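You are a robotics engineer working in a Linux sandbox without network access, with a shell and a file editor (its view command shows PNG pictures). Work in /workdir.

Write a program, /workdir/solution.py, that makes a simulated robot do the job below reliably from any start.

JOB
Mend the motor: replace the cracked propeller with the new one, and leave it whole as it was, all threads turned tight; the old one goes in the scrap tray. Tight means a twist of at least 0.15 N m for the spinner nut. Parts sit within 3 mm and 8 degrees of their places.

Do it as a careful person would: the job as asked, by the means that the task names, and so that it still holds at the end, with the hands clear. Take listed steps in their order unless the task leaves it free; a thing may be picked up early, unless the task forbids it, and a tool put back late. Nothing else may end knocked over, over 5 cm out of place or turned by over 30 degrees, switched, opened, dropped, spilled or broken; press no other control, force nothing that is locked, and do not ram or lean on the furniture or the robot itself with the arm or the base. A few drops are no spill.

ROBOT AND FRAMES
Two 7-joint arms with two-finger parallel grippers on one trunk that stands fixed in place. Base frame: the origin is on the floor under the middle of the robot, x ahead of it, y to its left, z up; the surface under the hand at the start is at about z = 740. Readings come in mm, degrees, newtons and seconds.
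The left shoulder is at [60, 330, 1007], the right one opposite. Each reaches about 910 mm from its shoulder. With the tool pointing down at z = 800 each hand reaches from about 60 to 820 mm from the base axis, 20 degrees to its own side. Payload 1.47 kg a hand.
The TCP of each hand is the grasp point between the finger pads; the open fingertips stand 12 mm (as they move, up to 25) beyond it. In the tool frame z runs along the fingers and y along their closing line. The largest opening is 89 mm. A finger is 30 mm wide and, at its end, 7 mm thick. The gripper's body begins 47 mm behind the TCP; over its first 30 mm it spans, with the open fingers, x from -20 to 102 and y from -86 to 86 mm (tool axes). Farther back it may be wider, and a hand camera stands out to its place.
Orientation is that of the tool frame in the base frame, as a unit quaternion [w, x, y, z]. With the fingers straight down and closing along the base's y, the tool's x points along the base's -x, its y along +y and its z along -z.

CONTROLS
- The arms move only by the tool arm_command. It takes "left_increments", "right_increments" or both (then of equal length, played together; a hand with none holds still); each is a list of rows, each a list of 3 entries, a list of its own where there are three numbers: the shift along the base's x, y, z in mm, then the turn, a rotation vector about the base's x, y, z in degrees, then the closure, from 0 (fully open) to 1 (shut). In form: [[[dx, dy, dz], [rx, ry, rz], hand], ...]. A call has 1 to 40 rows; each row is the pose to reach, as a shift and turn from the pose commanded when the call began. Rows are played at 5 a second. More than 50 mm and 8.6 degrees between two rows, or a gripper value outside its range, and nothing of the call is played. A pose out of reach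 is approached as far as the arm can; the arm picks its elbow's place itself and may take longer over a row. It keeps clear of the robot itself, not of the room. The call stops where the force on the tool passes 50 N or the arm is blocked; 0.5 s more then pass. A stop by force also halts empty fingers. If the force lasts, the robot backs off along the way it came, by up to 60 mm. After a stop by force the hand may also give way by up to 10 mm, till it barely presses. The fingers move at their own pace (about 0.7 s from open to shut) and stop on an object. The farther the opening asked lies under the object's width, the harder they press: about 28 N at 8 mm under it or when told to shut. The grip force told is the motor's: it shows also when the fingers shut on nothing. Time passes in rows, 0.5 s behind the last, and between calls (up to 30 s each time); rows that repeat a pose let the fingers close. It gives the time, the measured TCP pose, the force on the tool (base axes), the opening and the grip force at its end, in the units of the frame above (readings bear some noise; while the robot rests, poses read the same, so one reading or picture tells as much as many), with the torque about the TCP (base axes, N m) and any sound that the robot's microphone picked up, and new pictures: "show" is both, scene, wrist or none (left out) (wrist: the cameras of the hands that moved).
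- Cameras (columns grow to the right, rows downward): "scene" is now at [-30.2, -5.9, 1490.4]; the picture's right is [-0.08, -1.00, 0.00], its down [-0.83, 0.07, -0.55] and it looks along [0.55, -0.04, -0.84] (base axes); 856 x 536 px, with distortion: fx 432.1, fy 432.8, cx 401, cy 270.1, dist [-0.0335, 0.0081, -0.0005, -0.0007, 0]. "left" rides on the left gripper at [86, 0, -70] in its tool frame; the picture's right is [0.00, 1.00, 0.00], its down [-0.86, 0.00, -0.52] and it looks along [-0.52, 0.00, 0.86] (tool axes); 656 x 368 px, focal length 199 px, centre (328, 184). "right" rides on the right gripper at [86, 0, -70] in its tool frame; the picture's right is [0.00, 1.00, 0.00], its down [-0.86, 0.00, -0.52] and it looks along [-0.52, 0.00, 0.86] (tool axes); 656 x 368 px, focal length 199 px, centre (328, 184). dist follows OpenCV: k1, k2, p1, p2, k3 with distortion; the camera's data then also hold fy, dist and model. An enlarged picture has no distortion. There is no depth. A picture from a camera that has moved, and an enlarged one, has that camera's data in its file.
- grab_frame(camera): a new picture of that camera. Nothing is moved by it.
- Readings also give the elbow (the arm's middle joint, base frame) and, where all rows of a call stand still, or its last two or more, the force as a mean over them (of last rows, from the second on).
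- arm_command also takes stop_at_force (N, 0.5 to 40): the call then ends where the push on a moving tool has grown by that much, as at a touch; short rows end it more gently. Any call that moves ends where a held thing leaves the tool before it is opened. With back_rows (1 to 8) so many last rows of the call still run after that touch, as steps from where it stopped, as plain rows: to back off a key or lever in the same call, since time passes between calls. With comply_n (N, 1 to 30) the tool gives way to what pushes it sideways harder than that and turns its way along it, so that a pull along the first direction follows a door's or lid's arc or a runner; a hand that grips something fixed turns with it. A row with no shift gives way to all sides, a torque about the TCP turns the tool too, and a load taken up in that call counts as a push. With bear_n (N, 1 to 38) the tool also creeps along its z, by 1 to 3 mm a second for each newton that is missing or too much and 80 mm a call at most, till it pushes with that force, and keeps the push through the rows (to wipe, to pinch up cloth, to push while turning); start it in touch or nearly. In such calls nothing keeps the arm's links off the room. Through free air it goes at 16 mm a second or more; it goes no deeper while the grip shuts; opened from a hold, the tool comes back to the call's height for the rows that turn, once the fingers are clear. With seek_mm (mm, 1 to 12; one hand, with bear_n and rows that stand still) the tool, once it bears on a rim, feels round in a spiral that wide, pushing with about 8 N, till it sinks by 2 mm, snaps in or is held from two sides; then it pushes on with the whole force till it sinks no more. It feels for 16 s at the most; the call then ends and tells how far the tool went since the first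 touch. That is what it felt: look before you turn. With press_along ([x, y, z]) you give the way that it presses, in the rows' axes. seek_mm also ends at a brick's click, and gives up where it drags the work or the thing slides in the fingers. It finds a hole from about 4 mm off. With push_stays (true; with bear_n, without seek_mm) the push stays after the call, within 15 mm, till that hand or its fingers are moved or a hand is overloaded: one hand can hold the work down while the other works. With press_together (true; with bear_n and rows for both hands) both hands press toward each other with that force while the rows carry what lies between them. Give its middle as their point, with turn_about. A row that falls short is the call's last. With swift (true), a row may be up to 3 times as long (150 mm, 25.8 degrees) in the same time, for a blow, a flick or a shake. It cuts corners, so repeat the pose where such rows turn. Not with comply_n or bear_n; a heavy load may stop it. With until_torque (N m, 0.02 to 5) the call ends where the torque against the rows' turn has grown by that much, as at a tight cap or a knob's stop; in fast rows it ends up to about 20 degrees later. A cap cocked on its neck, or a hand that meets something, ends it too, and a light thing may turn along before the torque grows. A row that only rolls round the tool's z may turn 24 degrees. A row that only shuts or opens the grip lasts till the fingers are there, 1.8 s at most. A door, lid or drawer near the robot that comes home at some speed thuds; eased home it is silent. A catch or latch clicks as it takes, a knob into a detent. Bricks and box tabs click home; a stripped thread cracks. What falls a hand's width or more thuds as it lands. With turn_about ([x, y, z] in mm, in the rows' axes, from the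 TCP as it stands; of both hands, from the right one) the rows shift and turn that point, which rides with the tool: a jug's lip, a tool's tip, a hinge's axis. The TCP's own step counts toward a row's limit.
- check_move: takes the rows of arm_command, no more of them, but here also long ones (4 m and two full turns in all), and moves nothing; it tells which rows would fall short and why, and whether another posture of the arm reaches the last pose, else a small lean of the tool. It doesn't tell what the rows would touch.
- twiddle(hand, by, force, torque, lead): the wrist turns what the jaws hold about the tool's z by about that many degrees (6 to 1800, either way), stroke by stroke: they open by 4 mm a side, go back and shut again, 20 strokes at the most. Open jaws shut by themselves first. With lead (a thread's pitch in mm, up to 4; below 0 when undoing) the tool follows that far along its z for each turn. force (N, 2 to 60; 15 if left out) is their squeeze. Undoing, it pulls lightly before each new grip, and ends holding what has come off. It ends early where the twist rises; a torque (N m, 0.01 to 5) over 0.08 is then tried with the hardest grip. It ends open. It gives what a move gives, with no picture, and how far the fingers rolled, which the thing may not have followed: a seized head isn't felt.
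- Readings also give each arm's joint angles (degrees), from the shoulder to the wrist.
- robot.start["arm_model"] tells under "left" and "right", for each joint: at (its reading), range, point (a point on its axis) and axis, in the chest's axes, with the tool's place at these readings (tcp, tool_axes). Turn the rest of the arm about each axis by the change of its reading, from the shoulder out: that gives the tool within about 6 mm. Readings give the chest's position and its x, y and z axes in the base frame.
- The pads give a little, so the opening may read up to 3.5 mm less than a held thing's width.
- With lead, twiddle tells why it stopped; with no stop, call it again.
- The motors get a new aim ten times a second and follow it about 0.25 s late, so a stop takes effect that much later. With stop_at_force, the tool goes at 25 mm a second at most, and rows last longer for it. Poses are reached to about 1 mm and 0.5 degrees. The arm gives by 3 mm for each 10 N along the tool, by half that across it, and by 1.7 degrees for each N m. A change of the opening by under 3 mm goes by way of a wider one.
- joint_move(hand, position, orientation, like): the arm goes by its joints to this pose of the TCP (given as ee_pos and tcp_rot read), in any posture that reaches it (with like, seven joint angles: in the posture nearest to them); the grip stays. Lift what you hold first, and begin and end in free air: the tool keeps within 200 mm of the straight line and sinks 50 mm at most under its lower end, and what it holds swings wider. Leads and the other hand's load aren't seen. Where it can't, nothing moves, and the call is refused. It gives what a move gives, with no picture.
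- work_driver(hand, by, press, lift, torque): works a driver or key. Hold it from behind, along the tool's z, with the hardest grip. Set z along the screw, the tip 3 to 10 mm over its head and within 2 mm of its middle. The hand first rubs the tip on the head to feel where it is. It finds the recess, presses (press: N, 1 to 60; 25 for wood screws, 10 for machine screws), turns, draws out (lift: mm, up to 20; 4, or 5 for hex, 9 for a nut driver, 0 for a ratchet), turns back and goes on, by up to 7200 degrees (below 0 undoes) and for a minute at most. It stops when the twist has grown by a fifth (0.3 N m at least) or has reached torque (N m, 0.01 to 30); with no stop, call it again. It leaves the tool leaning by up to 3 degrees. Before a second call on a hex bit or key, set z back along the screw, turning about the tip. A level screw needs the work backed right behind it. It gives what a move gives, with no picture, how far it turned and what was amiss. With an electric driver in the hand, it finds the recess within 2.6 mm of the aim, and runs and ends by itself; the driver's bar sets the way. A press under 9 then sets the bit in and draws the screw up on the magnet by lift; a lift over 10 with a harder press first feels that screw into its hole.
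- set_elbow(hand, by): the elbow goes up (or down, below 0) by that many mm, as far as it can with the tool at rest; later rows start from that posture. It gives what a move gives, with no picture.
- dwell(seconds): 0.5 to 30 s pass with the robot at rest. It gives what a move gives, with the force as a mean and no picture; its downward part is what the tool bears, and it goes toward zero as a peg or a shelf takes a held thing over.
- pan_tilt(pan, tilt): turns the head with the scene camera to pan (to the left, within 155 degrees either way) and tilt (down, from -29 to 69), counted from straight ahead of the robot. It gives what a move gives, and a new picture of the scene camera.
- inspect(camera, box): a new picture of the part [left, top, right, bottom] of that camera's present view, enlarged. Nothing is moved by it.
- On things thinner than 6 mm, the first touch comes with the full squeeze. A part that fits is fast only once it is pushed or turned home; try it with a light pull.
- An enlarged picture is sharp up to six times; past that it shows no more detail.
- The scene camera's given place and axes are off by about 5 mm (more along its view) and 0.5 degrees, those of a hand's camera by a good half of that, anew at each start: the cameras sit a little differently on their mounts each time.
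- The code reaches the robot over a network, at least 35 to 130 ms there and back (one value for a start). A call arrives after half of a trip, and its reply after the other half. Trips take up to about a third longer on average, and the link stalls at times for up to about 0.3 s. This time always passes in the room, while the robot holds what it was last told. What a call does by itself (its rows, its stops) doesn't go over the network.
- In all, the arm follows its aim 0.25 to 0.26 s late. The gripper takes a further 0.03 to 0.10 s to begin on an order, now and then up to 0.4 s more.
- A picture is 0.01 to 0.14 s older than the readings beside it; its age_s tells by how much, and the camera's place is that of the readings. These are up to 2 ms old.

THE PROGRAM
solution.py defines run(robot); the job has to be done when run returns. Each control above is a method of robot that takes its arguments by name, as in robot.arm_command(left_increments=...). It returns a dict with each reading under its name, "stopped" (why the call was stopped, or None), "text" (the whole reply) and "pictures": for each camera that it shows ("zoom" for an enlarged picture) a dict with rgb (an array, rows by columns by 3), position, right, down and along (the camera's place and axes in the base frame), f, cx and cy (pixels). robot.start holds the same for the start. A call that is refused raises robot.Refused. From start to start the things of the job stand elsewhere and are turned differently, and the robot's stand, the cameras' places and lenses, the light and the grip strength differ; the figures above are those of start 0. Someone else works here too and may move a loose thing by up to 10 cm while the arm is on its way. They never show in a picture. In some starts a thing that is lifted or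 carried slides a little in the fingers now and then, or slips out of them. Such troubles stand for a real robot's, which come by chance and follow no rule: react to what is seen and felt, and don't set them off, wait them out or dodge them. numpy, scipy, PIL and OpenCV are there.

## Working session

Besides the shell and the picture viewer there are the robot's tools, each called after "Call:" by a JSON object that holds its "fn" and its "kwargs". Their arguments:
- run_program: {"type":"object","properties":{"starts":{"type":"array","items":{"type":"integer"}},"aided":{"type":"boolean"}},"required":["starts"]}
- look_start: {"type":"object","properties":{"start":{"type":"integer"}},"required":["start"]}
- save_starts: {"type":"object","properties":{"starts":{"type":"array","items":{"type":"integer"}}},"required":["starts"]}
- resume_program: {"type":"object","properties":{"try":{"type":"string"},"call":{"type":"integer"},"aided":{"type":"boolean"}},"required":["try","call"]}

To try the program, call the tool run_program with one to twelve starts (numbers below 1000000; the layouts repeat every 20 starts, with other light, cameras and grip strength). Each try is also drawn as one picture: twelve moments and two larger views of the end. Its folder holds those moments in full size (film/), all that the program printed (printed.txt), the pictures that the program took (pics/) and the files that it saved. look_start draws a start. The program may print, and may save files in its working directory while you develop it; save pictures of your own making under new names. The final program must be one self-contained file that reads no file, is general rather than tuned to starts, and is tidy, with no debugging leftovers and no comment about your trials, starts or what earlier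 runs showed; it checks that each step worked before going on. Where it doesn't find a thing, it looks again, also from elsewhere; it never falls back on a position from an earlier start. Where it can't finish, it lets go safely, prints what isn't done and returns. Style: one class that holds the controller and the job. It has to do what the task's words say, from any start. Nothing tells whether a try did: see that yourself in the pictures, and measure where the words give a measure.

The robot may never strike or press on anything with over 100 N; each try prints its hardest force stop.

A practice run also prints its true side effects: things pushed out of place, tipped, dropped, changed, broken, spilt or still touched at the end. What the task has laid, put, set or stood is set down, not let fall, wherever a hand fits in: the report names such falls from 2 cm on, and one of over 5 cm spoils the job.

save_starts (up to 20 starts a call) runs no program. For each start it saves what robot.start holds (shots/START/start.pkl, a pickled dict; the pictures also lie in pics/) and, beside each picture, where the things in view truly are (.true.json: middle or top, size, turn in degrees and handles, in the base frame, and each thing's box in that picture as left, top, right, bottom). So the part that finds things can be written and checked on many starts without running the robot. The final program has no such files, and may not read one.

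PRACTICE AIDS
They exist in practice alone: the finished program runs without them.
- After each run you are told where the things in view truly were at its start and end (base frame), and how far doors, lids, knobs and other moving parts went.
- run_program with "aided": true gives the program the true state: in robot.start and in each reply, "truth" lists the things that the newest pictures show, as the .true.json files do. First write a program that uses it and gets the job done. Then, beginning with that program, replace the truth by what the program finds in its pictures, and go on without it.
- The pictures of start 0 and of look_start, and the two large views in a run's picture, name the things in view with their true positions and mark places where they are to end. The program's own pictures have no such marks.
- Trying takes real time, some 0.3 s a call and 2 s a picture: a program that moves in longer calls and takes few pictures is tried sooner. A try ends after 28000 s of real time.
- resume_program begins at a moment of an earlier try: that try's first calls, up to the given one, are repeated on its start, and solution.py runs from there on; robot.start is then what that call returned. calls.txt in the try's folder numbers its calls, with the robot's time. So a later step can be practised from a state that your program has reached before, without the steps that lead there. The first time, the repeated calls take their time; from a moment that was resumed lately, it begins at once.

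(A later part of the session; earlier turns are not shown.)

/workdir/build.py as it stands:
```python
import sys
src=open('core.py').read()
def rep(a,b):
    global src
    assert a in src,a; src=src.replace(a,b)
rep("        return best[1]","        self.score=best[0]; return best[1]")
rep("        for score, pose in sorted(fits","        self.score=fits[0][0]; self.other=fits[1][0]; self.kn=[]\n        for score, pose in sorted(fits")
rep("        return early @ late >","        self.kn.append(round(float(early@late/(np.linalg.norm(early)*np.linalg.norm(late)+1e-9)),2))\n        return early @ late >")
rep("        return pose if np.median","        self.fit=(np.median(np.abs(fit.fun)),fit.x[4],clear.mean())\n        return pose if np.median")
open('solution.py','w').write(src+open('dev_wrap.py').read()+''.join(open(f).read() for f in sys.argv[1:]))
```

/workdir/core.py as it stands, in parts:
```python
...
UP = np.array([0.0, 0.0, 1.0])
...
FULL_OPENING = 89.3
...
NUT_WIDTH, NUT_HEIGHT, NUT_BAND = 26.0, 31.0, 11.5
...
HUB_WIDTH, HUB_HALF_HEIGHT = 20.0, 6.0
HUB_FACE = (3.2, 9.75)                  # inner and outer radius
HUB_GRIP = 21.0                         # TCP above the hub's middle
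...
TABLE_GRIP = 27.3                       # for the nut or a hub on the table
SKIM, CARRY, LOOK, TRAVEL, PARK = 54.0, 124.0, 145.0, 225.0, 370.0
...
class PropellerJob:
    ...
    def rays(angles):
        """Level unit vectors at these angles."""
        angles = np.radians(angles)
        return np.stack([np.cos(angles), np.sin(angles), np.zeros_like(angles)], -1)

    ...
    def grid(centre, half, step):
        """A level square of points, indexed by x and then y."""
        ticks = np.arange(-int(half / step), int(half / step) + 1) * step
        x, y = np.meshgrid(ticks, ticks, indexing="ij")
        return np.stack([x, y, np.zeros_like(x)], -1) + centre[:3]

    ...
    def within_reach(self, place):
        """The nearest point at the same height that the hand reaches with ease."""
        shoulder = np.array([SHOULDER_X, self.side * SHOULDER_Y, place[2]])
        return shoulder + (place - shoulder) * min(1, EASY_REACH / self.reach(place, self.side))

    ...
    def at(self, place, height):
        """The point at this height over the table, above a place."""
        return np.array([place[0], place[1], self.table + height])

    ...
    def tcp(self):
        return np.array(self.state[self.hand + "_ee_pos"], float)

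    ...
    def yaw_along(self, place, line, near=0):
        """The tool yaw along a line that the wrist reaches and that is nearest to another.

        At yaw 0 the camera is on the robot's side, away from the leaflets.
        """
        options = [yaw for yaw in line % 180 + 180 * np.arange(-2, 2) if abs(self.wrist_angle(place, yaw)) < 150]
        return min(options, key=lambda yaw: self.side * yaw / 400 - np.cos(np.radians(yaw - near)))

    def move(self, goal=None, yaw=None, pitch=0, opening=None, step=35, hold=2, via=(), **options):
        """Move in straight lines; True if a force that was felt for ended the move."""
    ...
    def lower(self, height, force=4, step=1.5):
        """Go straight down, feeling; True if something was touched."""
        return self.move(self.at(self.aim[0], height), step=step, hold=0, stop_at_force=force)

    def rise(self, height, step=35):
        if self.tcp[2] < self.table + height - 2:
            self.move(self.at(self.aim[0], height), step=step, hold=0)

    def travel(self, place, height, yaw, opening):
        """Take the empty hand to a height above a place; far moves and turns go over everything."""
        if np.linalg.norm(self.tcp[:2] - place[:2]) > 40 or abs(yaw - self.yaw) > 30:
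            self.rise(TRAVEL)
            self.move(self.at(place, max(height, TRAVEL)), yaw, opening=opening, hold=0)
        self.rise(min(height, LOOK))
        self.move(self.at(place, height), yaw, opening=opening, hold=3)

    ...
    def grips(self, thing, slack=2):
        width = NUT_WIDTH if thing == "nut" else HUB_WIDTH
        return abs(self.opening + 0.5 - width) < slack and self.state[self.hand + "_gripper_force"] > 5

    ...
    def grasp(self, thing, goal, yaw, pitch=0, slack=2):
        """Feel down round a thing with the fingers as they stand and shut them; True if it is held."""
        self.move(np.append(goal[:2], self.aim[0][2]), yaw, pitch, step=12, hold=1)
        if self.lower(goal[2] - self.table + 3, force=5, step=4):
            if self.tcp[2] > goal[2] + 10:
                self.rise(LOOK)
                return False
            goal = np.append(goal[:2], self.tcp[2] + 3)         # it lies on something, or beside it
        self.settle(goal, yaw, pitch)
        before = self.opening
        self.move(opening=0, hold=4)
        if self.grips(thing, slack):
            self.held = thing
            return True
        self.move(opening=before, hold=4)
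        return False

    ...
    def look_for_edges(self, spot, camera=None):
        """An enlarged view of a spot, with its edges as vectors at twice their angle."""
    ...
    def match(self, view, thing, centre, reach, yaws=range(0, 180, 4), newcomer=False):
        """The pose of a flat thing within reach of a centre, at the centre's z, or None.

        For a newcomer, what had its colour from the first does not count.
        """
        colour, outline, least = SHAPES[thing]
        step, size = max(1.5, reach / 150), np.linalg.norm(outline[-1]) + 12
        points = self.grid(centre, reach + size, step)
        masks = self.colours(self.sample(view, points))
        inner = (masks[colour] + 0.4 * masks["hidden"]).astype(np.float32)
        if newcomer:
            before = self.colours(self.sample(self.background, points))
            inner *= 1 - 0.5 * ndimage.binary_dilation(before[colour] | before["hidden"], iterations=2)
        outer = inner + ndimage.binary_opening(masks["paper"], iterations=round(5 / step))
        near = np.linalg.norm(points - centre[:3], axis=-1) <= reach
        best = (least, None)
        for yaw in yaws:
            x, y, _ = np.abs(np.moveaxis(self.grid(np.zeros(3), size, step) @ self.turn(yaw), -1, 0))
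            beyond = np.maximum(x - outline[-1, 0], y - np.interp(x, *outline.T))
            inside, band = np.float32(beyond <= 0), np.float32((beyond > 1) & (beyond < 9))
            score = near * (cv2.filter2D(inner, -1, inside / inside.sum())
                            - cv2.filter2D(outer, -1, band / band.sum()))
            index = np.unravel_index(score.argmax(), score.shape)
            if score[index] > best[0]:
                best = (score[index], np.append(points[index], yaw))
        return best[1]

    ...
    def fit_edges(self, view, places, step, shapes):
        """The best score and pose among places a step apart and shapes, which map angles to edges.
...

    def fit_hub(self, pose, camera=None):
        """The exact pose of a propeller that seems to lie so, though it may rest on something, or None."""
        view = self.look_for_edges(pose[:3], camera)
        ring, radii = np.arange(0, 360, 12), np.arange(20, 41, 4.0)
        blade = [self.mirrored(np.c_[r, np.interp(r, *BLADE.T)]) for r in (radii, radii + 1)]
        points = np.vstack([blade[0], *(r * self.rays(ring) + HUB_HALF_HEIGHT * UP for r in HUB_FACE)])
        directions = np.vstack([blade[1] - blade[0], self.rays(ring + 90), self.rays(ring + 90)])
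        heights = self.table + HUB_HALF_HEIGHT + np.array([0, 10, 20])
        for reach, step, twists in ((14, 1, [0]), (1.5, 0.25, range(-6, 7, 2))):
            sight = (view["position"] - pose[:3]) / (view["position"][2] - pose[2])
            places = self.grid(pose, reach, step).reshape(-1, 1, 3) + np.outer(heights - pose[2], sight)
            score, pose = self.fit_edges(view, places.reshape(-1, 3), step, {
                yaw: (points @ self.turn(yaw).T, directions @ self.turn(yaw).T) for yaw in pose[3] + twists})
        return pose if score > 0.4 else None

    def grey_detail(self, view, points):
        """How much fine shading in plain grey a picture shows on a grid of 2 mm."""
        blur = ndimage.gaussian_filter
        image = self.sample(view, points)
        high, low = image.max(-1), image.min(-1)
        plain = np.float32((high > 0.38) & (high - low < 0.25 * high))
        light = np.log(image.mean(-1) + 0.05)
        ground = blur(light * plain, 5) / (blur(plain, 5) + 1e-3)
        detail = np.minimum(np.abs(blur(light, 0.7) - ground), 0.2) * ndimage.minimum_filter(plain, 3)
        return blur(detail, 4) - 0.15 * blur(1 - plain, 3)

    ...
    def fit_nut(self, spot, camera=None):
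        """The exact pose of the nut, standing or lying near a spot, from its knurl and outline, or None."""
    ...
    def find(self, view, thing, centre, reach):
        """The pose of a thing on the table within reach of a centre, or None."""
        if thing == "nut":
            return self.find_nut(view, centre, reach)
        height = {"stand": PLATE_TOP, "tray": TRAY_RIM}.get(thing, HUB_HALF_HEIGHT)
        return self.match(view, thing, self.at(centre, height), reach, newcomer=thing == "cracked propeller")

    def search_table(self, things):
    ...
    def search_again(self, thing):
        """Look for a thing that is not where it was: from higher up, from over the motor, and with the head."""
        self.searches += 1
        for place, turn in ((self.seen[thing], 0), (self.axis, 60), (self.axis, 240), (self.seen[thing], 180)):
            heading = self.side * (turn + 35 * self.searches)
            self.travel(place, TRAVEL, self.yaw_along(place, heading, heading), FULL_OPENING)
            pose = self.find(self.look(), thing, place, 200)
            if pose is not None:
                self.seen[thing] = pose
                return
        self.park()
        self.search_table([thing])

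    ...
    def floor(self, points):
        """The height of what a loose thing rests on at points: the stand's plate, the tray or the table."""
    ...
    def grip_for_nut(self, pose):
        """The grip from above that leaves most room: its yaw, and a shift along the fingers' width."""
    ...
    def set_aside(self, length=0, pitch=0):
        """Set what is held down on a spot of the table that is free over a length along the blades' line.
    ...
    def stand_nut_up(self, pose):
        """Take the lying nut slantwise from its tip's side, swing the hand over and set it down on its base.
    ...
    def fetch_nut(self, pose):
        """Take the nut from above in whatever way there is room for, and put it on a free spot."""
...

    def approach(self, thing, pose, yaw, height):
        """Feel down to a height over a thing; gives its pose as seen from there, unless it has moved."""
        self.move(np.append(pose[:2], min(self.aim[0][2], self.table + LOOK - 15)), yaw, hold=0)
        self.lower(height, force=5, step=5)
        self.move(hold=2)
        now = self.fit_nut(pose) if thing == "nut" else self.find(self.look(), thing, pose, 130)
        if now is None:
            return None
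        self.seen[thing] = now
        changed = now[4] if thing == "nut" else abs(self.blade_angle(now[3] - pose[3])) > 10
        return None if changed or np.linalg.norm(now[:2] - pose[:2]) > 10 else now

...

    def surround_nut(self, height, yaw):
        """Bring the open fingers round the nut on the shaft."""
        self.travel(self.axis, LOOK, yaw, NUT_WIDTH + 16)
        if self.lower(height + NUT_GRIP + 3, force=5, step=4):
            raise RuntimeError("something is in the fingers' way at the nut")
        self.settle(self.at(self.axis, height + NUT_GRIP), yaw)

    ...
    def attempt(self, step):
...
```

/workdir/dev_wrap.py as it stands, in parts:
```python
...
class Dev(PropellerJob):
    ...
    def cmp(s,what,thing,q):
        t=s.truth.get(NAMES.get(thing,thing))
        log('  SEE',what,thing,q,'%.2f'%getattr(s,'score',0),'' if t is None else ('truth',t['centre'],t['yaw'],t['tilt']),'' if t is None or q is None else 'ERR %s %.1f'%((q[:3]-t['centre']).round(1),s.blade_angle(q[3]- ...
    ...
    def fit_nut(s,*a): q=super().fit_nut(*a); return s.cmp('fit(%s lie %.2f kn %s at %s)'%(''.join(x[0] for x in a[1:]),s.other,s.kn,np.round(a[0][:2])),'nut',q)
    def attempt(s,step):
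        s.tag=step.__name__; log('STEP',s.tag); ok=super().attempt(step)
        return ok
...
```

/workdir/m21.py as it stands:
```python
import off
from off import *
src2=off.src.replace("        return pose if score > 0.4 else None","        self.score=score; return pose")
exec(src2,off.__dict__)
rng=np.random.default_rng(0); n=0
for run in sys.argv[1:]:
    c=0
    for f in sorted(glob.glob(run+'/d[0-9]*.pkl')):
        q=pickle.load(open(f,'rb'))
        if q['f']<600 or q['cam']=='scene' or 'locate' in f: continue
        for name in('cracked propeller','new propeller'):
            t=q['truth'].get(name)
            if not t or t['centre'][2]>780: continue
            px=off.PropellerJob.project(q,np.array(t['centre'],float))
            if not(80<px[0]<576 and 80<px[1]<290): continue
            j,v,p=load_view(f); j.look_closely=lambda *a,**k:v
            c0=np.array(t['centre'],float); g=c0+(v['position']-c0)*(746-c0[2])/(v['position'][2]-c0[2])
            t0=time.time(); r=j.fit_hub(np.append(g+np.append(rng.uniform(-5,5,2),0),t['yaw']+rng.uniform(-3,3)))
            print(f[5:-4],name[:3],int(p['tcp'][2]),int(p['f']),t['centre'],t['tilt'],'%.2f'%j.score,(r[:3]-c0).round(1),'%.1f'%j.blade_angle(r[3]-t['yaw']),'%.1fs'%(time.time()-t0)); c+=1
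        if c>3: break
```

```bash
cd /workdir && python3 - <<'EOF'
s=open('core.py').read()
def rep(a,b):
    global s
    assert s.count(a)==1,(s.count(a),a); s=s.replace(a,b)
old=s[s.index('    def fit_hub(self, pose, camera=None):'):s.index('    def grey_detail(self')]
new='''    def fit_hub(self, pose, camera=None):
        """The exact pose of a propeller that seems to lie so, though it may rest on something, or None."""
        view = self.look_for_edges(pose[:3], camera)
        ring = np.arange(0, 360, 12)
        face = (np.vstack([radius * self.rays(ring) + HUB_HALF_HEIGHT * UP for radius in HUB_FACE]),
                np.tile(self.rays(ring + 90), (2, 1)))
        heights = self.table + HUB_HALF_HEIGHT + np.array([0, 10, 20])
        for reach, step in ((14, 1), (1.5, 0.25)):
            sight = (view["position"] - pose[:3]) / (view["position"][2] - pose[2])
            places = self.grid(pose, reach, step).reshape(-1, 1, 3) + np.outer(heights - pose[2], sight)
            score, pose = self.fit_edges(view, places.reshape(-1, 3), step, {pose[3]: face})
        return pose if score > 0.4 else None

'''
rep(old,new)
rep('''        For a newcomer, what had its colour from the first does not count.
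''','''        For a newcomer, what had its colour from the first does not count, and a weaker match will do.
''')
rep("        best = (least, None)\n","        best = (least - 0.1 * newcomer, None)\n")
rep('''        return self.match(view, thing, self.at(centre, height), reach, newcomer=thing == "cracked propeller")
''','''        grey = thing == "cracked propeller"             # like a shadow, so its hub has to show too
        pose = self.match(view, thing, self.at(centre, height), reach, newcomer=grey)
        return self.fit_hub(pose, view["camera"]) if grey and pose is not None else pose
''')
old=s[s.index('    def approach(self, thing'):s.index('    def surround_nut(self')]
new='''    def approach(self, place, yaw, height):
        """Feel down to a height above a place."""
        self.move(np.append(place[:2], min(self.aim[0][2], self.table + LOOK - 15)), yaw, hold=0)
        self.lower(height, force=5, step=5)
        self.move(hold=2)

    def pick_nut(self):
        """Pick the nut up from a free spot where it stands; from anywhere else it is first put on one."""
        for _ in range(6):
            pose, yaw = self.sight("nut", NUT_WIDTH + 18)
            if pose[4] or self.floor(pose) or self.grip_for_nut(pose)[1].any():
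                if not (pose[4] and self.stand_nut_up(pose)):
                    self.fetch_nut(pose)
                continue
            self.approach(pose, yaw, TABLE_GRIP + 50)
            pose = self.fit_nut(pose)
            if pose is not None and not pose[4] and self.grasp("nut", self.at(pose, TABLE_GRIP), yaw):
                return
        raise RuntimeError("the nut could not be picked up")

    def pick_propeller(self, thing):
        """Pick a propeller up by its hub, looking on the way down; one that lies askew is first laid flat."""
        for turn in range(6):
            pose, yaw = self.sight(thing, HUB_WIDTH + 11 + 2 * turn)
            for gap in (50, 15):
                if pose is not None:
                    self.approach(pose, yaw, pose[2] - self.table + HUB_GRIP + gap)
                    pose = self.fit_hub(pose)
            if pose is None:
                continue
            height = max(self.floor(pose) + TABLE_GRIP, pose[2] - self.table + HUB_GRIP - 8)
            if self.grasp(thing, self.at(pose, height), yaw, slack=5):
                if self.grips(thing):
                    return
                self.set_aside()
        raise RuntimeError("the %s could not be picked up" % thing)

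'''
rep(old,new)
rep("goal = np.append(goal[:2], self.tcp[2] + 3)         # it","goal = np.append(goal[:2], self.tcp[2] + 1.5)       # it")
rep('''        if self.tcp[2] < self.table + height - 2:
            self.move(self.at(self.aim[0], height), step=step, hold=0)
''','''        """Go up to a height; the arm reaches less far high up."""
        if self.tcp[2] < self.table + height - 2:
            goal = self.at(self.aim[0], height)
            self.move(goal if height <= LOOK else self.within_reach(goal), step=step, hold=0)
''')
rep('''            self.move(self.at(place, max(height, TRAVEL)), yaw, opening=opening, hold=0)
''','''            self.move(self.within_reach(self.at(place, TRAVEL)), yaw, opening=opening, hold=0)
''')
rep('''            self.travel(place, TRAVEL, self.yaw_along(place, heading, heading), FULL_OPENING)
''','''            self.travel(self.within_reach(place[:3]), TRAVEL, self.yaw_along(place, heading, heading), FULL_OPENING)
''')
open('core.py','w').write(s)
d=open('dev_wrap.py').read()
d=d.replace("    def attempt(s,step):","    def fit_hub(s,*a): q=super().fit_hub(*a); return s.cmp('hub','cracked propeller' if 'scrap' in s.tag else 'new propeller',q)\n    def attempt(s,step):")
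open('dev_wrap.py','w').write(d)
b=open('build.py').read()
b=b.replace("open('solution.py'","rep('        return pose if score > 0.4 else','        self.score=score\\n        return pose if score > 0.4 else')\nopen('solution.py'")
open('build.py','w').write(b)
EOF
python3 m21.py runs/025_start2* runs/024_start2* 2>&1 | head -50; python3 build.py drops.py; grep -n "travel(" core.py
```

```text
025_start242/d032_refit_nut cra 884 647 [437.0, -92.0, 750.0] 0 0.69 [ 0.1  0.5 -4. ] -2.8 0.1s
025_start242/d042_refit_nut cra 886 625 [437.0, -92.0, 750.0] 0 0.69 [-0.2 -0.7  6. ] 2.5 0.1s
025_start249/d015_remove_nut new 885 1664 [418.0, -149.0, 746.0] 0 0.72 [0.6 0.3 0. ] 0.3 0.1s
025_start249/d040_remove_nut new 884 1627 [418.0, -149.0, 746.0] 0 0.71 [0.6 0.4 0. ] -3.0 0.1s
025_start249/d063_remove_nut new 884 1627 [418.0, -149.0, 746.0] 0 0.71 [0.6 0.3 0. ] 1.4 0.1s
025_start249/d085_remove_nut new 885 1627 [418.0, -149.0, 746.0] 0 0.70 [11.4 -0.4 10. ] 0.2 0.1s
025_start259/d017_remove_nut new 885 938 [455.0, 157.0, 746.0] 0 0.64 [-0.3 -0.3  0. ] -2.8 0.1s
025_start259/d056_refit_nut cra 961 1331 [536.0, -145.0, 750.0] 0 0.69 [-0.3 -2.2 -4. ] 0.9 0.1s
024_start227/d113_refit_nut cra 885 762 [387.0, -168.0, 750.0] 0 0.69 [ 1.2 -1.4 -4. ] 3.0 0.1s
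024_start227/d122_refit_nut cra 965 1002 [387.0, -168.0, 750.0] 0 0.73 [ 0.8 -1.2 -4. ] 0.9 0.1s
024_start227/d133_refit_nut cra 884 739 [387.0, -168.0, 750.0] 0 0.69 [ 1.  -1.4 -4. ] -2.2 0.1s
024_start227/d141_refit_nut cra 965 1002 [387.0, -168.0, 750.0] 0 0.71 [ 1.  -1.1 -4. ] -1.1 0.1s
024_start228/d040_refit_nut cra 884 795 [430.0, -141.0, 750.0] 0 0.75 [ 2.  -3.6 -4. ] 2.6 0.1s
024_start228/d088_refit_nut cra 964 950 [430.0, -141.0, 750.0] 0 0.75 [-4.6  0.4  6. ] -1.1 0.1s
024_start228/d154_refit_nut cra 964 963 [430.0, -141.0, 750.0] 0 0.75 [-4.5  0.4  6. ] -0.7 0.1s
024_start228/d191_refit_nut cra 965 963 [430.0, -141.0, 750.0] 0 0.75 [-4.3  0.4  6. ] 0.7 0.1s
273:    def travel(self, place, height, yaw, opening):
354:        self.travel(self.axis, LOOK, self.yaw_along(self.axis, self.blade_yaw), opening=0)
691:            self.travel(self.within_reach(place[:3]), TRAVEL, self.yaw_along(place, heading, heading), FULL_OPENING)
705:            self.travel(guess, LOOK, yaw, opening)
831:        self.travel(goal, LOOK, yaw, NUT_WIDTH + 16)
842:        self.travel(goal, LOOK, yaw, NUT_WIDTH + 18)
888:        self.travel(self.axis, LOOK, yaw, NUT_WIDTH + 16)
964:        self.travel(self.axis, LOOK, self.yaw_along(self.axis, self.blade_yaw), HUB_WIDTH + 14)
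990:        self.travel(self.seen["stand"], TRAVEL, self.side * 90, FULL_OPENING)
```

Call:
{"fn": "run_program", "kwargs": {"starts": [262,263,264,265,266,267,270,272,273,274,275,276], "aided": true}}

```text
start 262: the program ran to its end; ended at 738 s after 352 calls; force stops 0; side effects: th old was dropped, not set down; picture: runs/027_start262/film.png
truly, at the start (base frame, mm): new propeller middle [495.0, 245.0, 746.0], turned 21.0 degrees; spinner nut middle [465.0, 80.0, 822.0], turned -90.0 degrees; cracked propeller middle [465.0, 80.0, 800.0], turned -90.0 degrees; scrap top [435.0, -95.0, 744.0], turned -90.0 degrees; scrap tray middle [435.0, -95.0, 752.0], turned -90.0 degrees; plywood rib middle [480.0, -259.0, 763.0], turned -90.0 degrees; plywood rib middle [480.0, -285.0, 763.0], turned -90.0 degrees; end rib middle [480.0, -311.0, 763.0], turned -90.0 degrees; servo wheel middle [435.0, 450.0, 745.0], turned -90.0 degrees; plywood rib middle [480.0, -337.0, 763.0], turned -90.0 degrees; gear cover middle [520.0, 435.0, 751.0], turned -90.0 degrees; plywood rib middle [480.0, -363.0, 763.0], turned -90.0 degrees; leaflet middle [764.0, 20.0, 873.0], turned -104.0 degrees; plywood rib middle [480.0, -389.0, 763.0], turned -90.0 degrees; end rib middle [480.0, -415.0, 763.0], turned -90.0 degrees; plywood rib middle [480.0, -441.0, 763.0], turned -90.0 degrees
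truly, at the end (base frame, mm): new propeller middle [495.0, 245.0, 746.0], turned 21.0 degrees; spinner nut middle [365.0, 81.0, 755.0], turned 110.0 degrees; cracked propeller middle [492.0, -27.0, 751.0], turned 165.0 degrees; scrap top [435.0, -95.0, 744.0], turned -90.0 degrees; plywood rib middle [480.0, -441.0, 763.0], turned -90.0 degrees; servo wheel middle [435.0, 450.0, 745.0], turned -90.0 degrees; end rib middle [480.0, -415.0, 763.0], turned -90.0 degrees; plywood rib middle [480.0, -389.0, 763.0], turned -90.0 degrees; gear cover middle [520.0, 435.0, 751.0], turned -90.0 degrees; plywood rib middle [480.0, -363.0, 763.0], turned -90.0 degrees; plywood rib middle [480.0, -337.0, 763.0], turned -90.0 degrees
Setback: the cracked propeller slipped out of the fingers
Setback: not found: cracked propeller
Setback: not found: cracked propeller
Setback: not found: cracked propeller
Setback: not found: cracked propeller
Setback: not found: cracked propeller
Setback: not found: cracked propeller
Setback: not found: cracked propeller
Not done: scrapping the cracked propeller; fitting the new propeller; screwing the nut on tight

start 263: the program ran to its end; ended at 776 s after 280 calls; force stops 1, the hardest at 50 N; side effects: none; picture: runs/027_start263/film.png
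truly, at the start (base frame, mm): new propeller middle [636.0, 132.0, 746.0], turned -94.0 degrees; spinner nut middle [515.0, -20.0, 822.0], turned -90.0 degrees; cracked propeller middle [515.0, -20.0, 800.0], turned -90.0 degrees; scrap top [485.0, -195.0, 744.0], turned -90.0 degrees; scrap tray middle [485.0, -195.0, 752.0], turned -90.0 degrees; plywood rib middle [530.0, -359.0, 763.0], turned -90.0 degrees; plywood rib middle [530.0, -385.0, 763.0], turned -90.0 degrees; servo wheel middle [485.0, 350.0, 745.0], turned -90.0 degrees; end rib middle [530.0, -411.0, 763.0], turned -90.0 degrees
truly, at the end (base frame, mm): new propeller middle [515.0, -19.0, 800.0], turned -90.0 degrees; spinner nut middle [515.0, -20.0, 822.0], turned -137.0 degrees; cracked propeller middle [484.0, -195.0, 750.0], turned 178.0 degrees; scrap top [485.0, -195.0, 744.0], turned -90.0 degrees; plywood rib middle [530.0, -541.0, 763.0], turned -90.0 degrees; end rib middle [530.0, -515.0, 763.0], turned -90.0 degrees; plywood rib middle [530.0, -489.0, 763.0], turned -90.0 degrees; plywood rib middle [530.0, -463.0, 763.0], turned -90.0 degrees; plywood rib middle [530.0, -437.0, 763.0], turned -90.0 degrees; end rib middle [530.0, -411.0, 763.0], turned -90.0 degrees; plywood rib middle [530.0, -385.0, 763.0], turned -90.0 degrees
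Setback: the new propeller slipped out of the fingers
Setback: the new propeller slipped out of the fingers
Setback: the arm stopped short: stopped in row 2 (left hand): the force on the tool passed its limit at 50 N (the readings are from after the stop); the commanded pose is now the measured one
The motor is mended.

start 264: the program ran to its end; ended at 844 s after 326 calls; force stops 0; side effects: none; picture: runs/027_start264/film.png
truly, at the start (base frame, mm): new propeller middle [538.0, 166.0, 746.0], turned 159.0 degrees; spinner nut middle [515.0, -70.0, 822.0], turned -90.0 degrees; cracked propeller middle [515.0, -70.0, 800.0], turned -90.0 degrees; scrap top [485.0, -245.0, 744.0], turned -90.0 degrees; scrap tray middle [485.0, -245.0, 752.0], turned -90.0 degrees; plywood rib middle [530.0, -409.0, 763.0], turned -90.0 degrees; servo wheel middle [485.0, 300.0, 745.0], turned -90.0 degrees; plywood rib middle [530.0, -435.0, 763.0], turned -90.0 degrees; gear cover middle [570.0, 285.0, 751.0], turned -90.0 degrees; end rib middle [530.0, -461.0, 763.0], turned -90.0 degrees; plywood rib middle [530.0, -487.0, 763.0], turned -90.0 degrees; plywood rib middle [530.0, -513.0, 763.0], turned -90.0 degrees
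truly, at the end (base frame, mm): new propeller middle [515.0, -70.0, 800.0], turned 89.0 degrees; spinner nut middle [515.0, -70.0, 822.0], turned -49.0 degrees; cracked propeller middle [476.0, -241.0, 750.0], turned -180.0 degrees; scrap top [485.0, -245.0, 744.0], turned -90.0 degrees; plywood rib middle [530.0, -591.0, 763.0], turned -90.0 degrees; end rib middle [530.0, -565.0, 763.0], turned -90.0 degrees; plywood rib middle [530.0, -539.0, 763.0], turned -90.0 degrees; plywood rib middle [530.0, -513.0, 763.0], turned -90.0 degrees; plywood rib middle [530.0, -487.0, 763.0], turned -90.0 degrees; end rib middle [530.0, -461.0, 763.0], turned -90.0 degrees; plywood rib middle [530.0, -435.0, 763.0], turned -90.0 degrees; plywood rib middle [530.0, -409.0, 763.0], turned -90.0 degrees
Setback: the cracked propeller slipped out of the fingers
Setback: the cracked propeller is not found
Setback: the cracked propeller is not found
The motor is mended.

start 265: the program ran to its end; ended at 675 s after 226 calls; force stops 0; side effects: none; picture: runs/027_start265/film.png
truly, at the start (base frame, mm): new propeller middle [368.0, 100.0, 746.0], turned 1.0 degrees; spinner nut middle [465.0, -20.0, 822.0], turned -90.0 degrees; cracked propeller middle [465.0, -20.0, 800.0], turned -90.0 degrees; scrap top [435.0, -195.0, 744.0], turned -90.0 degrees; scrap tray middle [435.0, -195.0, 752.0], turned -90.0 degrees; plywood rib middle [480.0, -359.0, 763.0], turned -90.0 degrees; servo wheel middle [435.0, 350.0, 745.0], turned -90.0 degrees; plywood rib middle [480.0, -385.0, 763.0], turned -90.0 degrees; gear cover middle [520.0, 335.0, 751.0], turned -90.0 degrees; end rib middle [480.0, -411.0, 763.0], turned -90.0 degrees
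truly, at the end (base frame, mm): new propeller middle [465.0, -20.0, 800.0], turned -90.0 degrees; spinner nut middle [465.0, -20.0, 822.0], turned -109.0 degrees; cracked propeller middle [442.0, -191.0, 750.0], turned -178.0 degrees; scrap top [435.0, -195.0, 744.0], turned -90.0 degrees; plywood rib middle [480.0, -541.0, 763.0], turned -90.0 degrees; end rib middle [480.0, -515.0, 763.0], turned -90.0 degrees; plywood rib middle [480.0, -489.0, 763.0], turned -90.0 degrees; plywood rib middle [480.0, -463.0, 763.0], turned -90.0 degrees; plywood rib middle [480.0, -437.0, 763.0], turned -90.0 degrees; end rib middle [480.0, -411.0, 763.0], turned -90.0 degrees; plywood rib middle [480.0, -385.0, 763.0], turned -90.0 degrees; plywood rib middle [480.0, -359.0, 763.0], turned -90.0 degrees; servo wheel middle [435.0, 350.0, 745.0], turned -90.0 degrees
Setback: the cracked propeller slipped out of the fingers
Setback: the new propeller slipped out of the fingers
The motor is mended.

start 266: the program ran to its end; ended at 1137 s after 719 calls; force stops 0; side effects: th scrap was pushed out of place; picture: runs/027_start266/film.png
truly, at the start (base frame, mm): new propeller middle [565.0, 208.0, 746.0], turned 146.0 degrees; spinner nut middle [515.0, 30.0, 822.0], turned -90.0 degrees; cracked propeller middle [515.0, 30.0, 800.0], turned -90.0 degrees; scrap top [485.0, -145.0, 744.0], turned -90.0 degrees; scrap tray middle [485.0, -145.0, 752.0], turned -90.0 degrees; plywood rib middle [530.0, -309.0, 763.0], turned -90.0 degrees; plywood rib middle [530.0, -335.0, 763.0], turned -90.0 degrees; servo wheel middle [485.0, 400.0, 745.0], turned -90.0 degrees; end rib middle [530.0, -361.0, 763.0], turned -90.0 degrees; gear cover middle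 [570.0, 385.0, 751.0], turned -90.0 degrees; plywood rib middle [530.0, -387.0, 763.0], turned -90.0 degrees; plywood rib middle [530.0, -413.0, 763.0], turned -90.0 degrees; plywood rib middle [530.0, -439.0, 763.0], turned -90.0 degrees; end rib middle [530.0, -465.0, 763.0], turned -90.0 degrees; plywood rib middle [530.0, -491.0, 763.0], turned -90.0 degrees
truly, at the end (base frame, mm): new propeller middle [565.0, 208.0, 746.0], turned 146.0 degrees; spinner nut middle [418.0, 28.0, 755.0], turned -32.0 degrees; cracked propeller middle [483.0, 16.0, 762.0], turned -82.0 degrees; scrap top [447.0, 13.0, 767.0], turned 8.0 degrees; plywood rib middle [530.0, -491.0, 763.0], turned -90.0 degrees; end rib middle [530.0, -465.0, 763.0], turned -90.0 degrees; plywood rib middle [530.0, -439.0, 763.0], turned -90.0 degrees; plywood rib middle [530.0, -413.0, 763.0], turned -90.0 degrees; servo wheel middle [485.0, 400.0, 745.0], turned -90.0 degrees; plywood rib middle [530.0, -387.0, 763.0], turned -90.0 degrees
Setback: the nut slipped out of the fingers
Setback: the cracked propeller slipped out of the fingers
Setback: the cracked propeller slipped out of the fingers
Setback: the cracked propeller could not be picked up
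Setback: the cracked propeller could not be picked up
Setback: the cracked propeller could not be picked up
Setback: the cracked propeller could not be picked up
Setback: the cracked propeller could not be picked up
Setback: the cracked propeller could not be picked up
Not done: scrapping the cracked propeller; fitting the new propeller; screwing the nut on tight

start 267: the program ran to its end; ended at 1105 s after 698 calls; force stops 0; side effects: none; picture: runs/027_start267/film.png
truly, at the start (base frame, mm): new propeller middle [483.0, -37.0, 746.0], turned -86.0 degrees; spinner nut middle [415.0, -20.0, 822.0], turned -90.0 degrees; cracked propeller middle [415.0, -20.0, 800.0], turned -90.0 degrees; scrap top [385.0, -195.0, 744.0], turned -90.0 degrees; plywood rib middle [430.0, -359.0, 763.0], turned -90.0 degrees; plywood rib middle [430.0, -385.0, 763.0], turned -90.0 degrees; end rib middle [430.0, -411.0, 763.0], turned -90.0 degrees; plywood rib middle [430.0, -437.0, 763.0], turned -90.0 degrees; plywood rib middle [430.0, -463.0, 763.0], turned -90.0 degrees; scrap tray middle [385.0, -195.0, 752.0], turned -90.0 degrees; leaflet middle [623.0, -69.0, 873.0], turned -91.0 degrees; plywood rib middle [430.0, -489.0, 763.0], turned -90.0 degrees; end rib middle [430.0, -515.0, 763.0], turned -90.0 degrees; plywood rib middle [430.0, -541.0, 763.0], turned -90.0 degrees; gear cover middle [470.0, 335.0, 751.0], turned -90.0 degrees; servo wheel middle [385.0, 350.0, 745.0], turned -90.0 degrees
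truly, at the end (base frame, mm): new propeller middle [481.0, -38.0, 746.0], turned -84.0 degrees; spinner nut middle [315.0, -19.0, 755.0], turned -16.0 degrees; cracked propeller middle [423.0, -214.0, 750.0], turned 169.0 degrees; scrap top [421.0, -189.0, 744.0], turned -90.0 degrees; plywood rib middle [430.0, -541.0, 763.0], turned -90.0 degrees; end rib middle [430.0, -515.0, 763.0], turned -90.0 degrees; plywood rib middle [430.0, -489.0, 763.0], turned -90.0 degrees; plywood rib middle [430.0, -463.0, 763.0], turned -90.0 degrees; plywood rib middle [430.0, -437.0, 763.0], turned -90.0 degrees; end rib middle [430.0, -411.0, 763.0], turned -90.0 degrees; plywood rib middle [430.0, -385.0, 763.0], turned -90.0 degrees; plywood rib middle [430.0, -359.0, 763.0], turned -90.0 degrees; servo wheel middle [385.0, 350.0, 745.0], turned -90.0 degrees; leaflet middle [664.0, 470.0, 873.0], turned -90.0 degrees
Setback: the nut slipped out of the fingers
Setback: the cracked propeller slipped out of the fingers
Setback: the cracked propeller slipped out of the fingers
Setback: the cracked propeller could not be picked up
Setback: the cracked propeller could not be picked up
Setback: the cracked propeller could not be picked up
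Setback: the cracked propeller could not be picked up
Setback: the cracked propeller could not be picked up
Setback: the cracked propeller could not be picked up
Not done: scrapping the cracked propeller; fitting the new propeller; screwing the nut on tight

start 270: the program ran to its end; ended at 1100 s after 672 calls; force stops 0; side effects: none; picture: runs/027_start270/film.png
truly, at the start (base frame, mm): new propeller middle [323.0, 150.0, 746.0], turned -149.0 degrees; spinner nut middle [415.0, -20.0, 822.0], turned -90.0 degrees; cracked propeller middle [415.0, -20.0, 800.0], turned -90.0 degrees; scrap top [385.0, -195.0, 744.0], turned -90.0 degrees; scrap tray middle [385.0, -195.0, 752.0], turned -90.0 degrees; servo wheel middle [385.0, 350.0, 745.0], turned -90.0 degrees; gear cover middle [470.0, 335.0, 751.0], turned -90.0 degrees; plywood rib middle [430.0, -359.0, 763.0], turned -90.0 degrees; plywood rib middle [430.0, -385.0, 763.0], turned -90.0 degrees; end rib middle [430.0, -411.0, 763.0], turned -90.0 degrees; plywood rib middle [430.0, -437.0, 763.0], turned -90.0 degrees; plywood rib middle [430.0, -463.0, 763.0], turned -90.0 degrees
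truly, at the end (base frame, mm): new propeller middle [386.0, 33.0, 754.0], turned -108.0 degrees; spinner nut middle [315.0, -19.0, 755.0], turned -142.0 degrees; cracked propeller middle [392.0, -194.0, 750.0], turned -176.0 degrees; scrap top [385.0, -195.0, 744.0], turned -90.0 degrees; plywood rib middle [430.0, -541.0, 763.0], turned -90.0 degrees; end rib middle [430.0, -515.0, 763.0], turned -90.0 degrees; plywood rib middle [430.0, -489.0, 763.0], turned -90.0 degrees; plywood rib middle [430.0, -463.0, 763.0], turned -90.0 degrees; plywood rib middle [430.0, -437.0, 763.0], turned -90.0 degrees; end rib middle [430.0, -411.0, 763.0], turned -90.0 degrees; plywood rib middle [430.0, -385.0, 763.0], turned -90.0 degrees; plywood rib middle [430.0, -359.0, 763.0], turned -90.0 degrees; servo wheel middle [385.0, 350.0, 745.0], turned -90.0 degrees; leaflet middle [664.0, 470.0, 873.0], turned -90.0 degrees
Setback: the nut slipped out of the fingers
Setback: the cracked propeller slipped out of the fingers
Setback: the new propeller slipped out of the fingers
Setback: the new propeller slipped out of the fingers
Setback: the new propeller slipped out of the fingers
Setback: the new propeller could not be picked up
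Setback: the new propeller could not be picked up
Setback: the new propeller could not be picked up
Setback: the new propeller could not be picked up
Setback: the new propeller could not be picked up
Not done: fitting the new propeller; screwing the nut on tight

start 272: the program ran to its end; ended at 730 s after 336 calls; force stops 0; side effects: th scrap was pushed out of place; th old was dropped, not set down; picture: runs/027_start272/film.png
truly, at the start (base frame, mm): new propeller middle [390.0, 128.0, 746.0], turned -174.0 degrees; spinner nut middle [415.0, -70.0, 822.0], turned -90.0 degrees; cracked propeller middle [415.0, -70.0, 800.0], turned -90.0 degrees; scrap top [385.0, -245.0, 744.0], turned -90.0 degrees; scrap tray middle [385.0, -245.0, 752.0], turned -90.0 degrees; plywood rib middle [430.0, -409.0, 763.0], turned -90.0 degrees; plywood rib middle [430.0, -435.0, 763.0], turned -90.0 degrees; end rib middle [430.0, -461.0, 763.0], turned -90.0 degrees; gear cover middle [470.0, 285.0, 751.0], turned -90.0 degrees; servo wheel middle [385.0, 300.0, 745.0], turned -90.0 degrees; plywood rib middle [430.0, -487.0, 763.0], turned -90.0 degrees; plywood rib middle [430.0, -513.0, 763.0], turned -90.0 degrees; plywood rib middle [430.0, -539.0, 763.0], turned -90.0 degrees
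truly, at the end (base frame, mm): new propeller middle [390.0, 128.0, 746.0], turned -174.0 degrees; spinner nut middle [315.0, -69.0, 755.0], turned -160.0 degrees; cracked propeller middle [336.0, -91.0, 746.0], turned -123.0 degrees; scrap top [340.0, -139.0, 763.0], turned -2.0 degrees; plywood rib middle [430.0, -591.0, 763.0], turned -90.0 degrees; end rib middle [430.0, -565.0, 763.0], turned -90.0 degrees; plywood rib middle [430.0, -539.0, 763.0], turned -90.0 degrees; plywood rib middle [430.0, -513.0, 763.0], turned -90.0 degrees; plywood rib middle [430.0, -487.0, 763.0], turned -90.0 degrees; end rib middle [430.0, -461.0, 763.0], turned -90.0 degrees; plywood rib middle [430.0, -435.0, 763.0], turned -90.0 degrees; plywood rib middle [430.0, -409.0, 763.0], turned -90.0 degrees
Setback: the cracked propeller slipped out of the fingers
Setback: the cracked propeller slipped out of the fingers
Setback: not found: cracked propeller
Setback: not found: cracked propeller
Setback: not found: cracked propeller
Setback: not found: cracked propeller
Setback: not found: cracked propeller
Setback: not found: cracked propeller
Not done: scrapping the cracked propeller; fitting the new propeller; screwing the nut on tight

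start 273: the program ran to its end; ended at 568 s after 153 calls; force stops 0; side effects: none; picture: runs/027_start273/film.png
truly, at the start (base frame, mm): new propeller middle [440.0, -163.0, 746.0], turned 177.0 degrees; spinner nut middle [415.0, -70.0, 822.0], turned -90.0 degrees; cracked propeller middle [415.0, -70.0, 800.0], turned -90.0 degrees; scrap top [385.0, -245.0, 744.0], turned -90.0 degrees; plywood rib middle [430.0, -409.0, 763.0], turned -90.0 degrees; scrap tray middle [385.0, -245.0, 752.0], turned -90.0 degrees; leaflet middle [666.0, -92.0, 873.0], turned -89.0 degrees; plywood rib middle [430.0, -435.0, 763.0], turned -90.0 degrees; end rib middle [430.0, -461.0, 763.0], turned -90.0 degrees; plywood rib middle [430.0, -487.0, 763.0], turned -90.0 degrees; plywood rib middle [430.0, -513.0, 763.0], turned -90.0 degrees; gear cover middle [470.0, 285.0, 751.0], turned -90.0 degrees; plywood rib middle [430.0, -539.0, 763.0], turned -90.0 degrees; servo wheel middle [385.0, 300.0, 745.0], turned -90.0 degrees; end rib middle [430.0, -565.0, 763.0], turned -90.0 degrees; plywood rib middle [430.0, -591.0, 763.0], turned -90.0 degrees
truly, at the end (base frame, mm): new propeller middle [415.0, -70.0, 800.0], turned -90.0 degrees; spinner nut middle [415.0, -70.0, 822.0], turned -108.0 degrees; cracked propeller middle [391.0, -242.0, 750.0], turned 178.0 degrees; scrap top [385.0, -245.0, 744.0], turned -90.0 degrees; plywood rib middle [430.0, -591.0, 763.0], turned -90.0 degrees; end rib middle [430.0, -565.0, 763.0], turned -90.0 degrees; plywood rib middle [430.0, -539.0, 763.0], turned -90.0 degrees; plywood rib middle [430.0, -513.0, 763.0], turned -90.0 degrees; plywood rib middle [430.0, -487.0, 763.0], turned -90.0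 degrees; end rib middle [430.0, -461.0, 763.0], turned -90.0 degrees; plywood rib middle [430.0, -435.0, 763.0], turned -90.0 degrees; plywood rib middle [430.0, -409.0, 763.0], turned -90.0 degrees
The motor is mended.

start 274: the program ran to its end; ended at 694 s after 237 calls; force stops 0; side effects: none; picture: runs/027_start274/film.png
truly, at the start (base frame, mm): new propeller middle [371.0, -32.0, 746.0], turned 84.0 degrees; spinner nut middle [515.0, -70.0, 822.0], turned -90.0 degrees; cracked propeller middle [515.0, -70.0, 800.0], turned -90.0 degrees; scrap top [485.0, -245.0, 744.0], turned -90.0 degrees; scrap tray middle [485.0, -245.0, 752.0], turned -90.0 degrees; servo wheel middle [485.0, 300.0, 745.0], turned -90.0 degrees; plywood rib middle [530.0, -409.0, 763.0], turned -90.0 degrees; plywood rib middle [530.0, -435.0, 763.0], turned -90.0 degrees; gear cover middle [570.0, 285.0, 751.0], turned -90.0 degrees; end rib middle [530.0, -461.0, 763.0], turned -90.0 degrees; plywood rib middle [530.0, -487.0, 763.0], turned -90.0 degrees
truly, at the end (base frame, mm): new propeller middle [515.0, -69.0, 800.0], turned 90.0 degrees; spinner nut middle [515.0, -70.0, 822.0], turned -126.0 degrees; cracked propeller middle [489.0, -244.0, 750.0], turned -179.0 degrees; scrap top [485.0, -245.0, 744.0], turned -90.0 degrees; plywood rib middle [530.0, -591.0, 763.0], turned -90.0 degrees; end rib middle [530.0, -565.0, 763.0], turned -90.0 degrees; plywood rib middle [530.0, -539.0, 763.0], turned -90.0 degrees; plywood rib middle [530.0, -513.0, 763.0], turned -90.0 degrees; plywood rib middle [530.0, -487.0, 763.0], turned -90.0 degrees; end rib middle [530.0, -461.0, 763.0], turned -90.0 degrees; plywood rib middle [530.0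, -435.0, 763.0], turned -90.0 degrees; plywood rib middle [530.0, -409.0, 763.0], turned -90.0 degrees
Setback: the cracked propeller slipped out of the fingers
Setback: the new propeller slipped out of the fingers
Setback: the new propeller sits askew in the fingers
While letting go: the new propeller slipped out of the fingers
The motor is mended.

start 275: the program ran to its end; ended at 762 s after 269 calls; force stops 0; side effects: none; picture: runs/027_start275/film.png
truly, at the start (base frame, mm): new propeller middle [349.0, 61.0, 746.0], turned 47.0 degrees; spinner nut middle [415.0, -120.0, 822.0], turned -90.0 degrees; cracked propeller middle [415.0, -120.0, 800.0], turned -90.0 degrees; scrap top [385.0, -295.0, 744.0], turned -90.0 degrees; plywood rib middle [430.0, -459.0, 763.0], turned -90.0 degrees; plywood rib middle [430.0, -485.0, 763.0], turned -90.0 degrees; end rib middle [430.0, -511.0, 763.0], turned -90.0 degrees; scrap tray middle [385.0, -295.0, 752.0], turned -90.0 degrees; plywood rib middle [430.0, -537.0, 763.0], turned -90.0 degrees; plywood rib middle [430.0, -563.0, 763.0], turned -90.0 degrees; plywood rib middle [430.0, -589.0, 763.0], turned -90.0 degrees; leaflet middle [637.0, -187.0, 873.0], turned -95.0 degrees; end rib middle [430.0, -615.0, 763.0], turned -90.0 degrees; plywood rib middle [430.0, -641.0, 763.0], turned -90.0 degrees; gear cover middle [470.0, 235.0, 751.0], turned -90.0 degrees; servo wheel middle [385.0, 250.0, 745.0], turned -90.0 degrees
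truly, at the end (base frame, mm): new propeller middle [415.0, -120.0, 800.0], turned 89.0 degrees; spinner nut middle [415.0, -120.0, 822.0], turned 39.0 degrees; cracked propeller middle [380.0, -289.0, 750.0], turned 178.0 degrees; scrap top [385.0, -295.0, 744.0], turned -90.0 degrees; plywood rib middle [430.0, -589.0, 763.0], turned -90.0 degrees; plywood rib middle [430.0, -563.0, 763.0], turned -90.0 degrees; end rib middle [430.0, -615.0, 763.0], turned -90.0 degrees; plywood rib middle [430.0, -537.0, 763.0], turned -90.0 degrees; plywood rib middle [430.0, -641.0, 763.0], turned -90.0 degrees; end rib middle [430.0, -511.0, 763.0], turned -90.0 degrees; plywood rib middle [430.0, -485.0, 763.0], turned -90.0 degrees; plywood rib middle [430.0, -459.0, 763.0], turned -90.0 degrees
Setback: the cracked propeller slipped out of the fingers
Setback: the cracked propeller slipped out of the fingers
Setback: the new propeller slipped out of the fingers
Setback: the new propeller slipped out of the fingers
The motor is mended.

start 276: the program ran to its end; ended at 964 s after 587 calls; force stops 0; side effects: none; picture: runs/027_start276/film.png
truly, at the start (base frame, mm): new propeller middle [304.0, 197.0, 746.0], turned -161.0 degrees; spinner nut middle [415.0, 30.0, 822.0], turned -90.0 degrees; cracked propeller middle [415.0, 30.0, 800.0], turned -90.0 degrees; scrap top [323.0, 17.0, 744.0], turned 177.0 degrees; leaflet middle [576.0, -15.0, 873.0], turned -90.0 degrees; gear cover middle [470.0, 385.0, 751.0], turned -90.0 degrees; servo wheel middle [385.0, 400.0, 745.0], turned -90.0 degrees; plywood rib middle [430.0, -309.0, 763.0], turned -90.0 degrees; plywood rib middle [430.0, -335.0, 763.0], turned -90.0 degrees; end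 rib middle [430.0, -361.0, 763.0], turned -90.0 degrees; scrap tray middle [323.0, 17.0, 752.0], turned 177.0 degrees; plywood rib middle [430.0, -387.0, 763.0], turned -90.0 degrees; plywood rib middle [430.0, -413.0, 763.0], turned -90.0 degrees; leaflet middle [663.0, 520.0, 873.0], turned -90.0 degrees; plywood rib middle [430.0, -439.0, 763.0], turned -90.0 degrees; end rib middle [430.0, -465.0, 763.0], turned -90.0 degrees
truly, at the end (base frame, mm): new propeller middle [392.0, 83.0, 759.0], turned -114.0 degrees; spinner nut middle [415.0, 171.0, 755.0], turned 110.0 degrees; cracked propeller middle [327.0, 18.0, 750.0], turned -94.0 degrees; scrap top [323.0, 17.0, 744.0], turned 177.0 degrees; plywood rib middle [430.0, -491.0, 763.0], turned -90.0 degrees; end rib middle [430.0, -465.0, 763.0], turned -90.0 degrees; plywood rib middle [430.0, -439.0, 763.0], turned -90.0 degrees; plywood rib middle [430.0, -413.0, 763.0], turned -90.0 degrees; plywood rib middle [430.0, -387.0, 763.0], turned -90.0 degrees; servo wheel middle [385.0, 400.0, 745.0], turned -90.0 degrees; end rib middle [430.0, -361.0, 763.0], turned -90.0 degrees; gear cover middle [470.0, 385.0, 751.0], turned -90.0 degrees; plywood rib middle [430.0, -335.0, 763.0], turned -90.0 degrees; leaflet middle [663.0, 520.0, 873.0], turned -90.0 degrees; plywood rib middle [430.0, -309.0, 763.0], turned -90.0 degrees
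Setback: the new propeller slipped out of the fingers
Setback: the new propeller could not be picked up
Setback: the new propeller could not be picked up
Setback: the new propeller could not be picked up
Setback: the new propeller could not be picked up
Setback: the new propeller could not be picked up
Setback: the new propeller could not be picked up
Setback: the new propeller could not be picked up
Not done: fitting the new propeller; screwing the nut on tight
```

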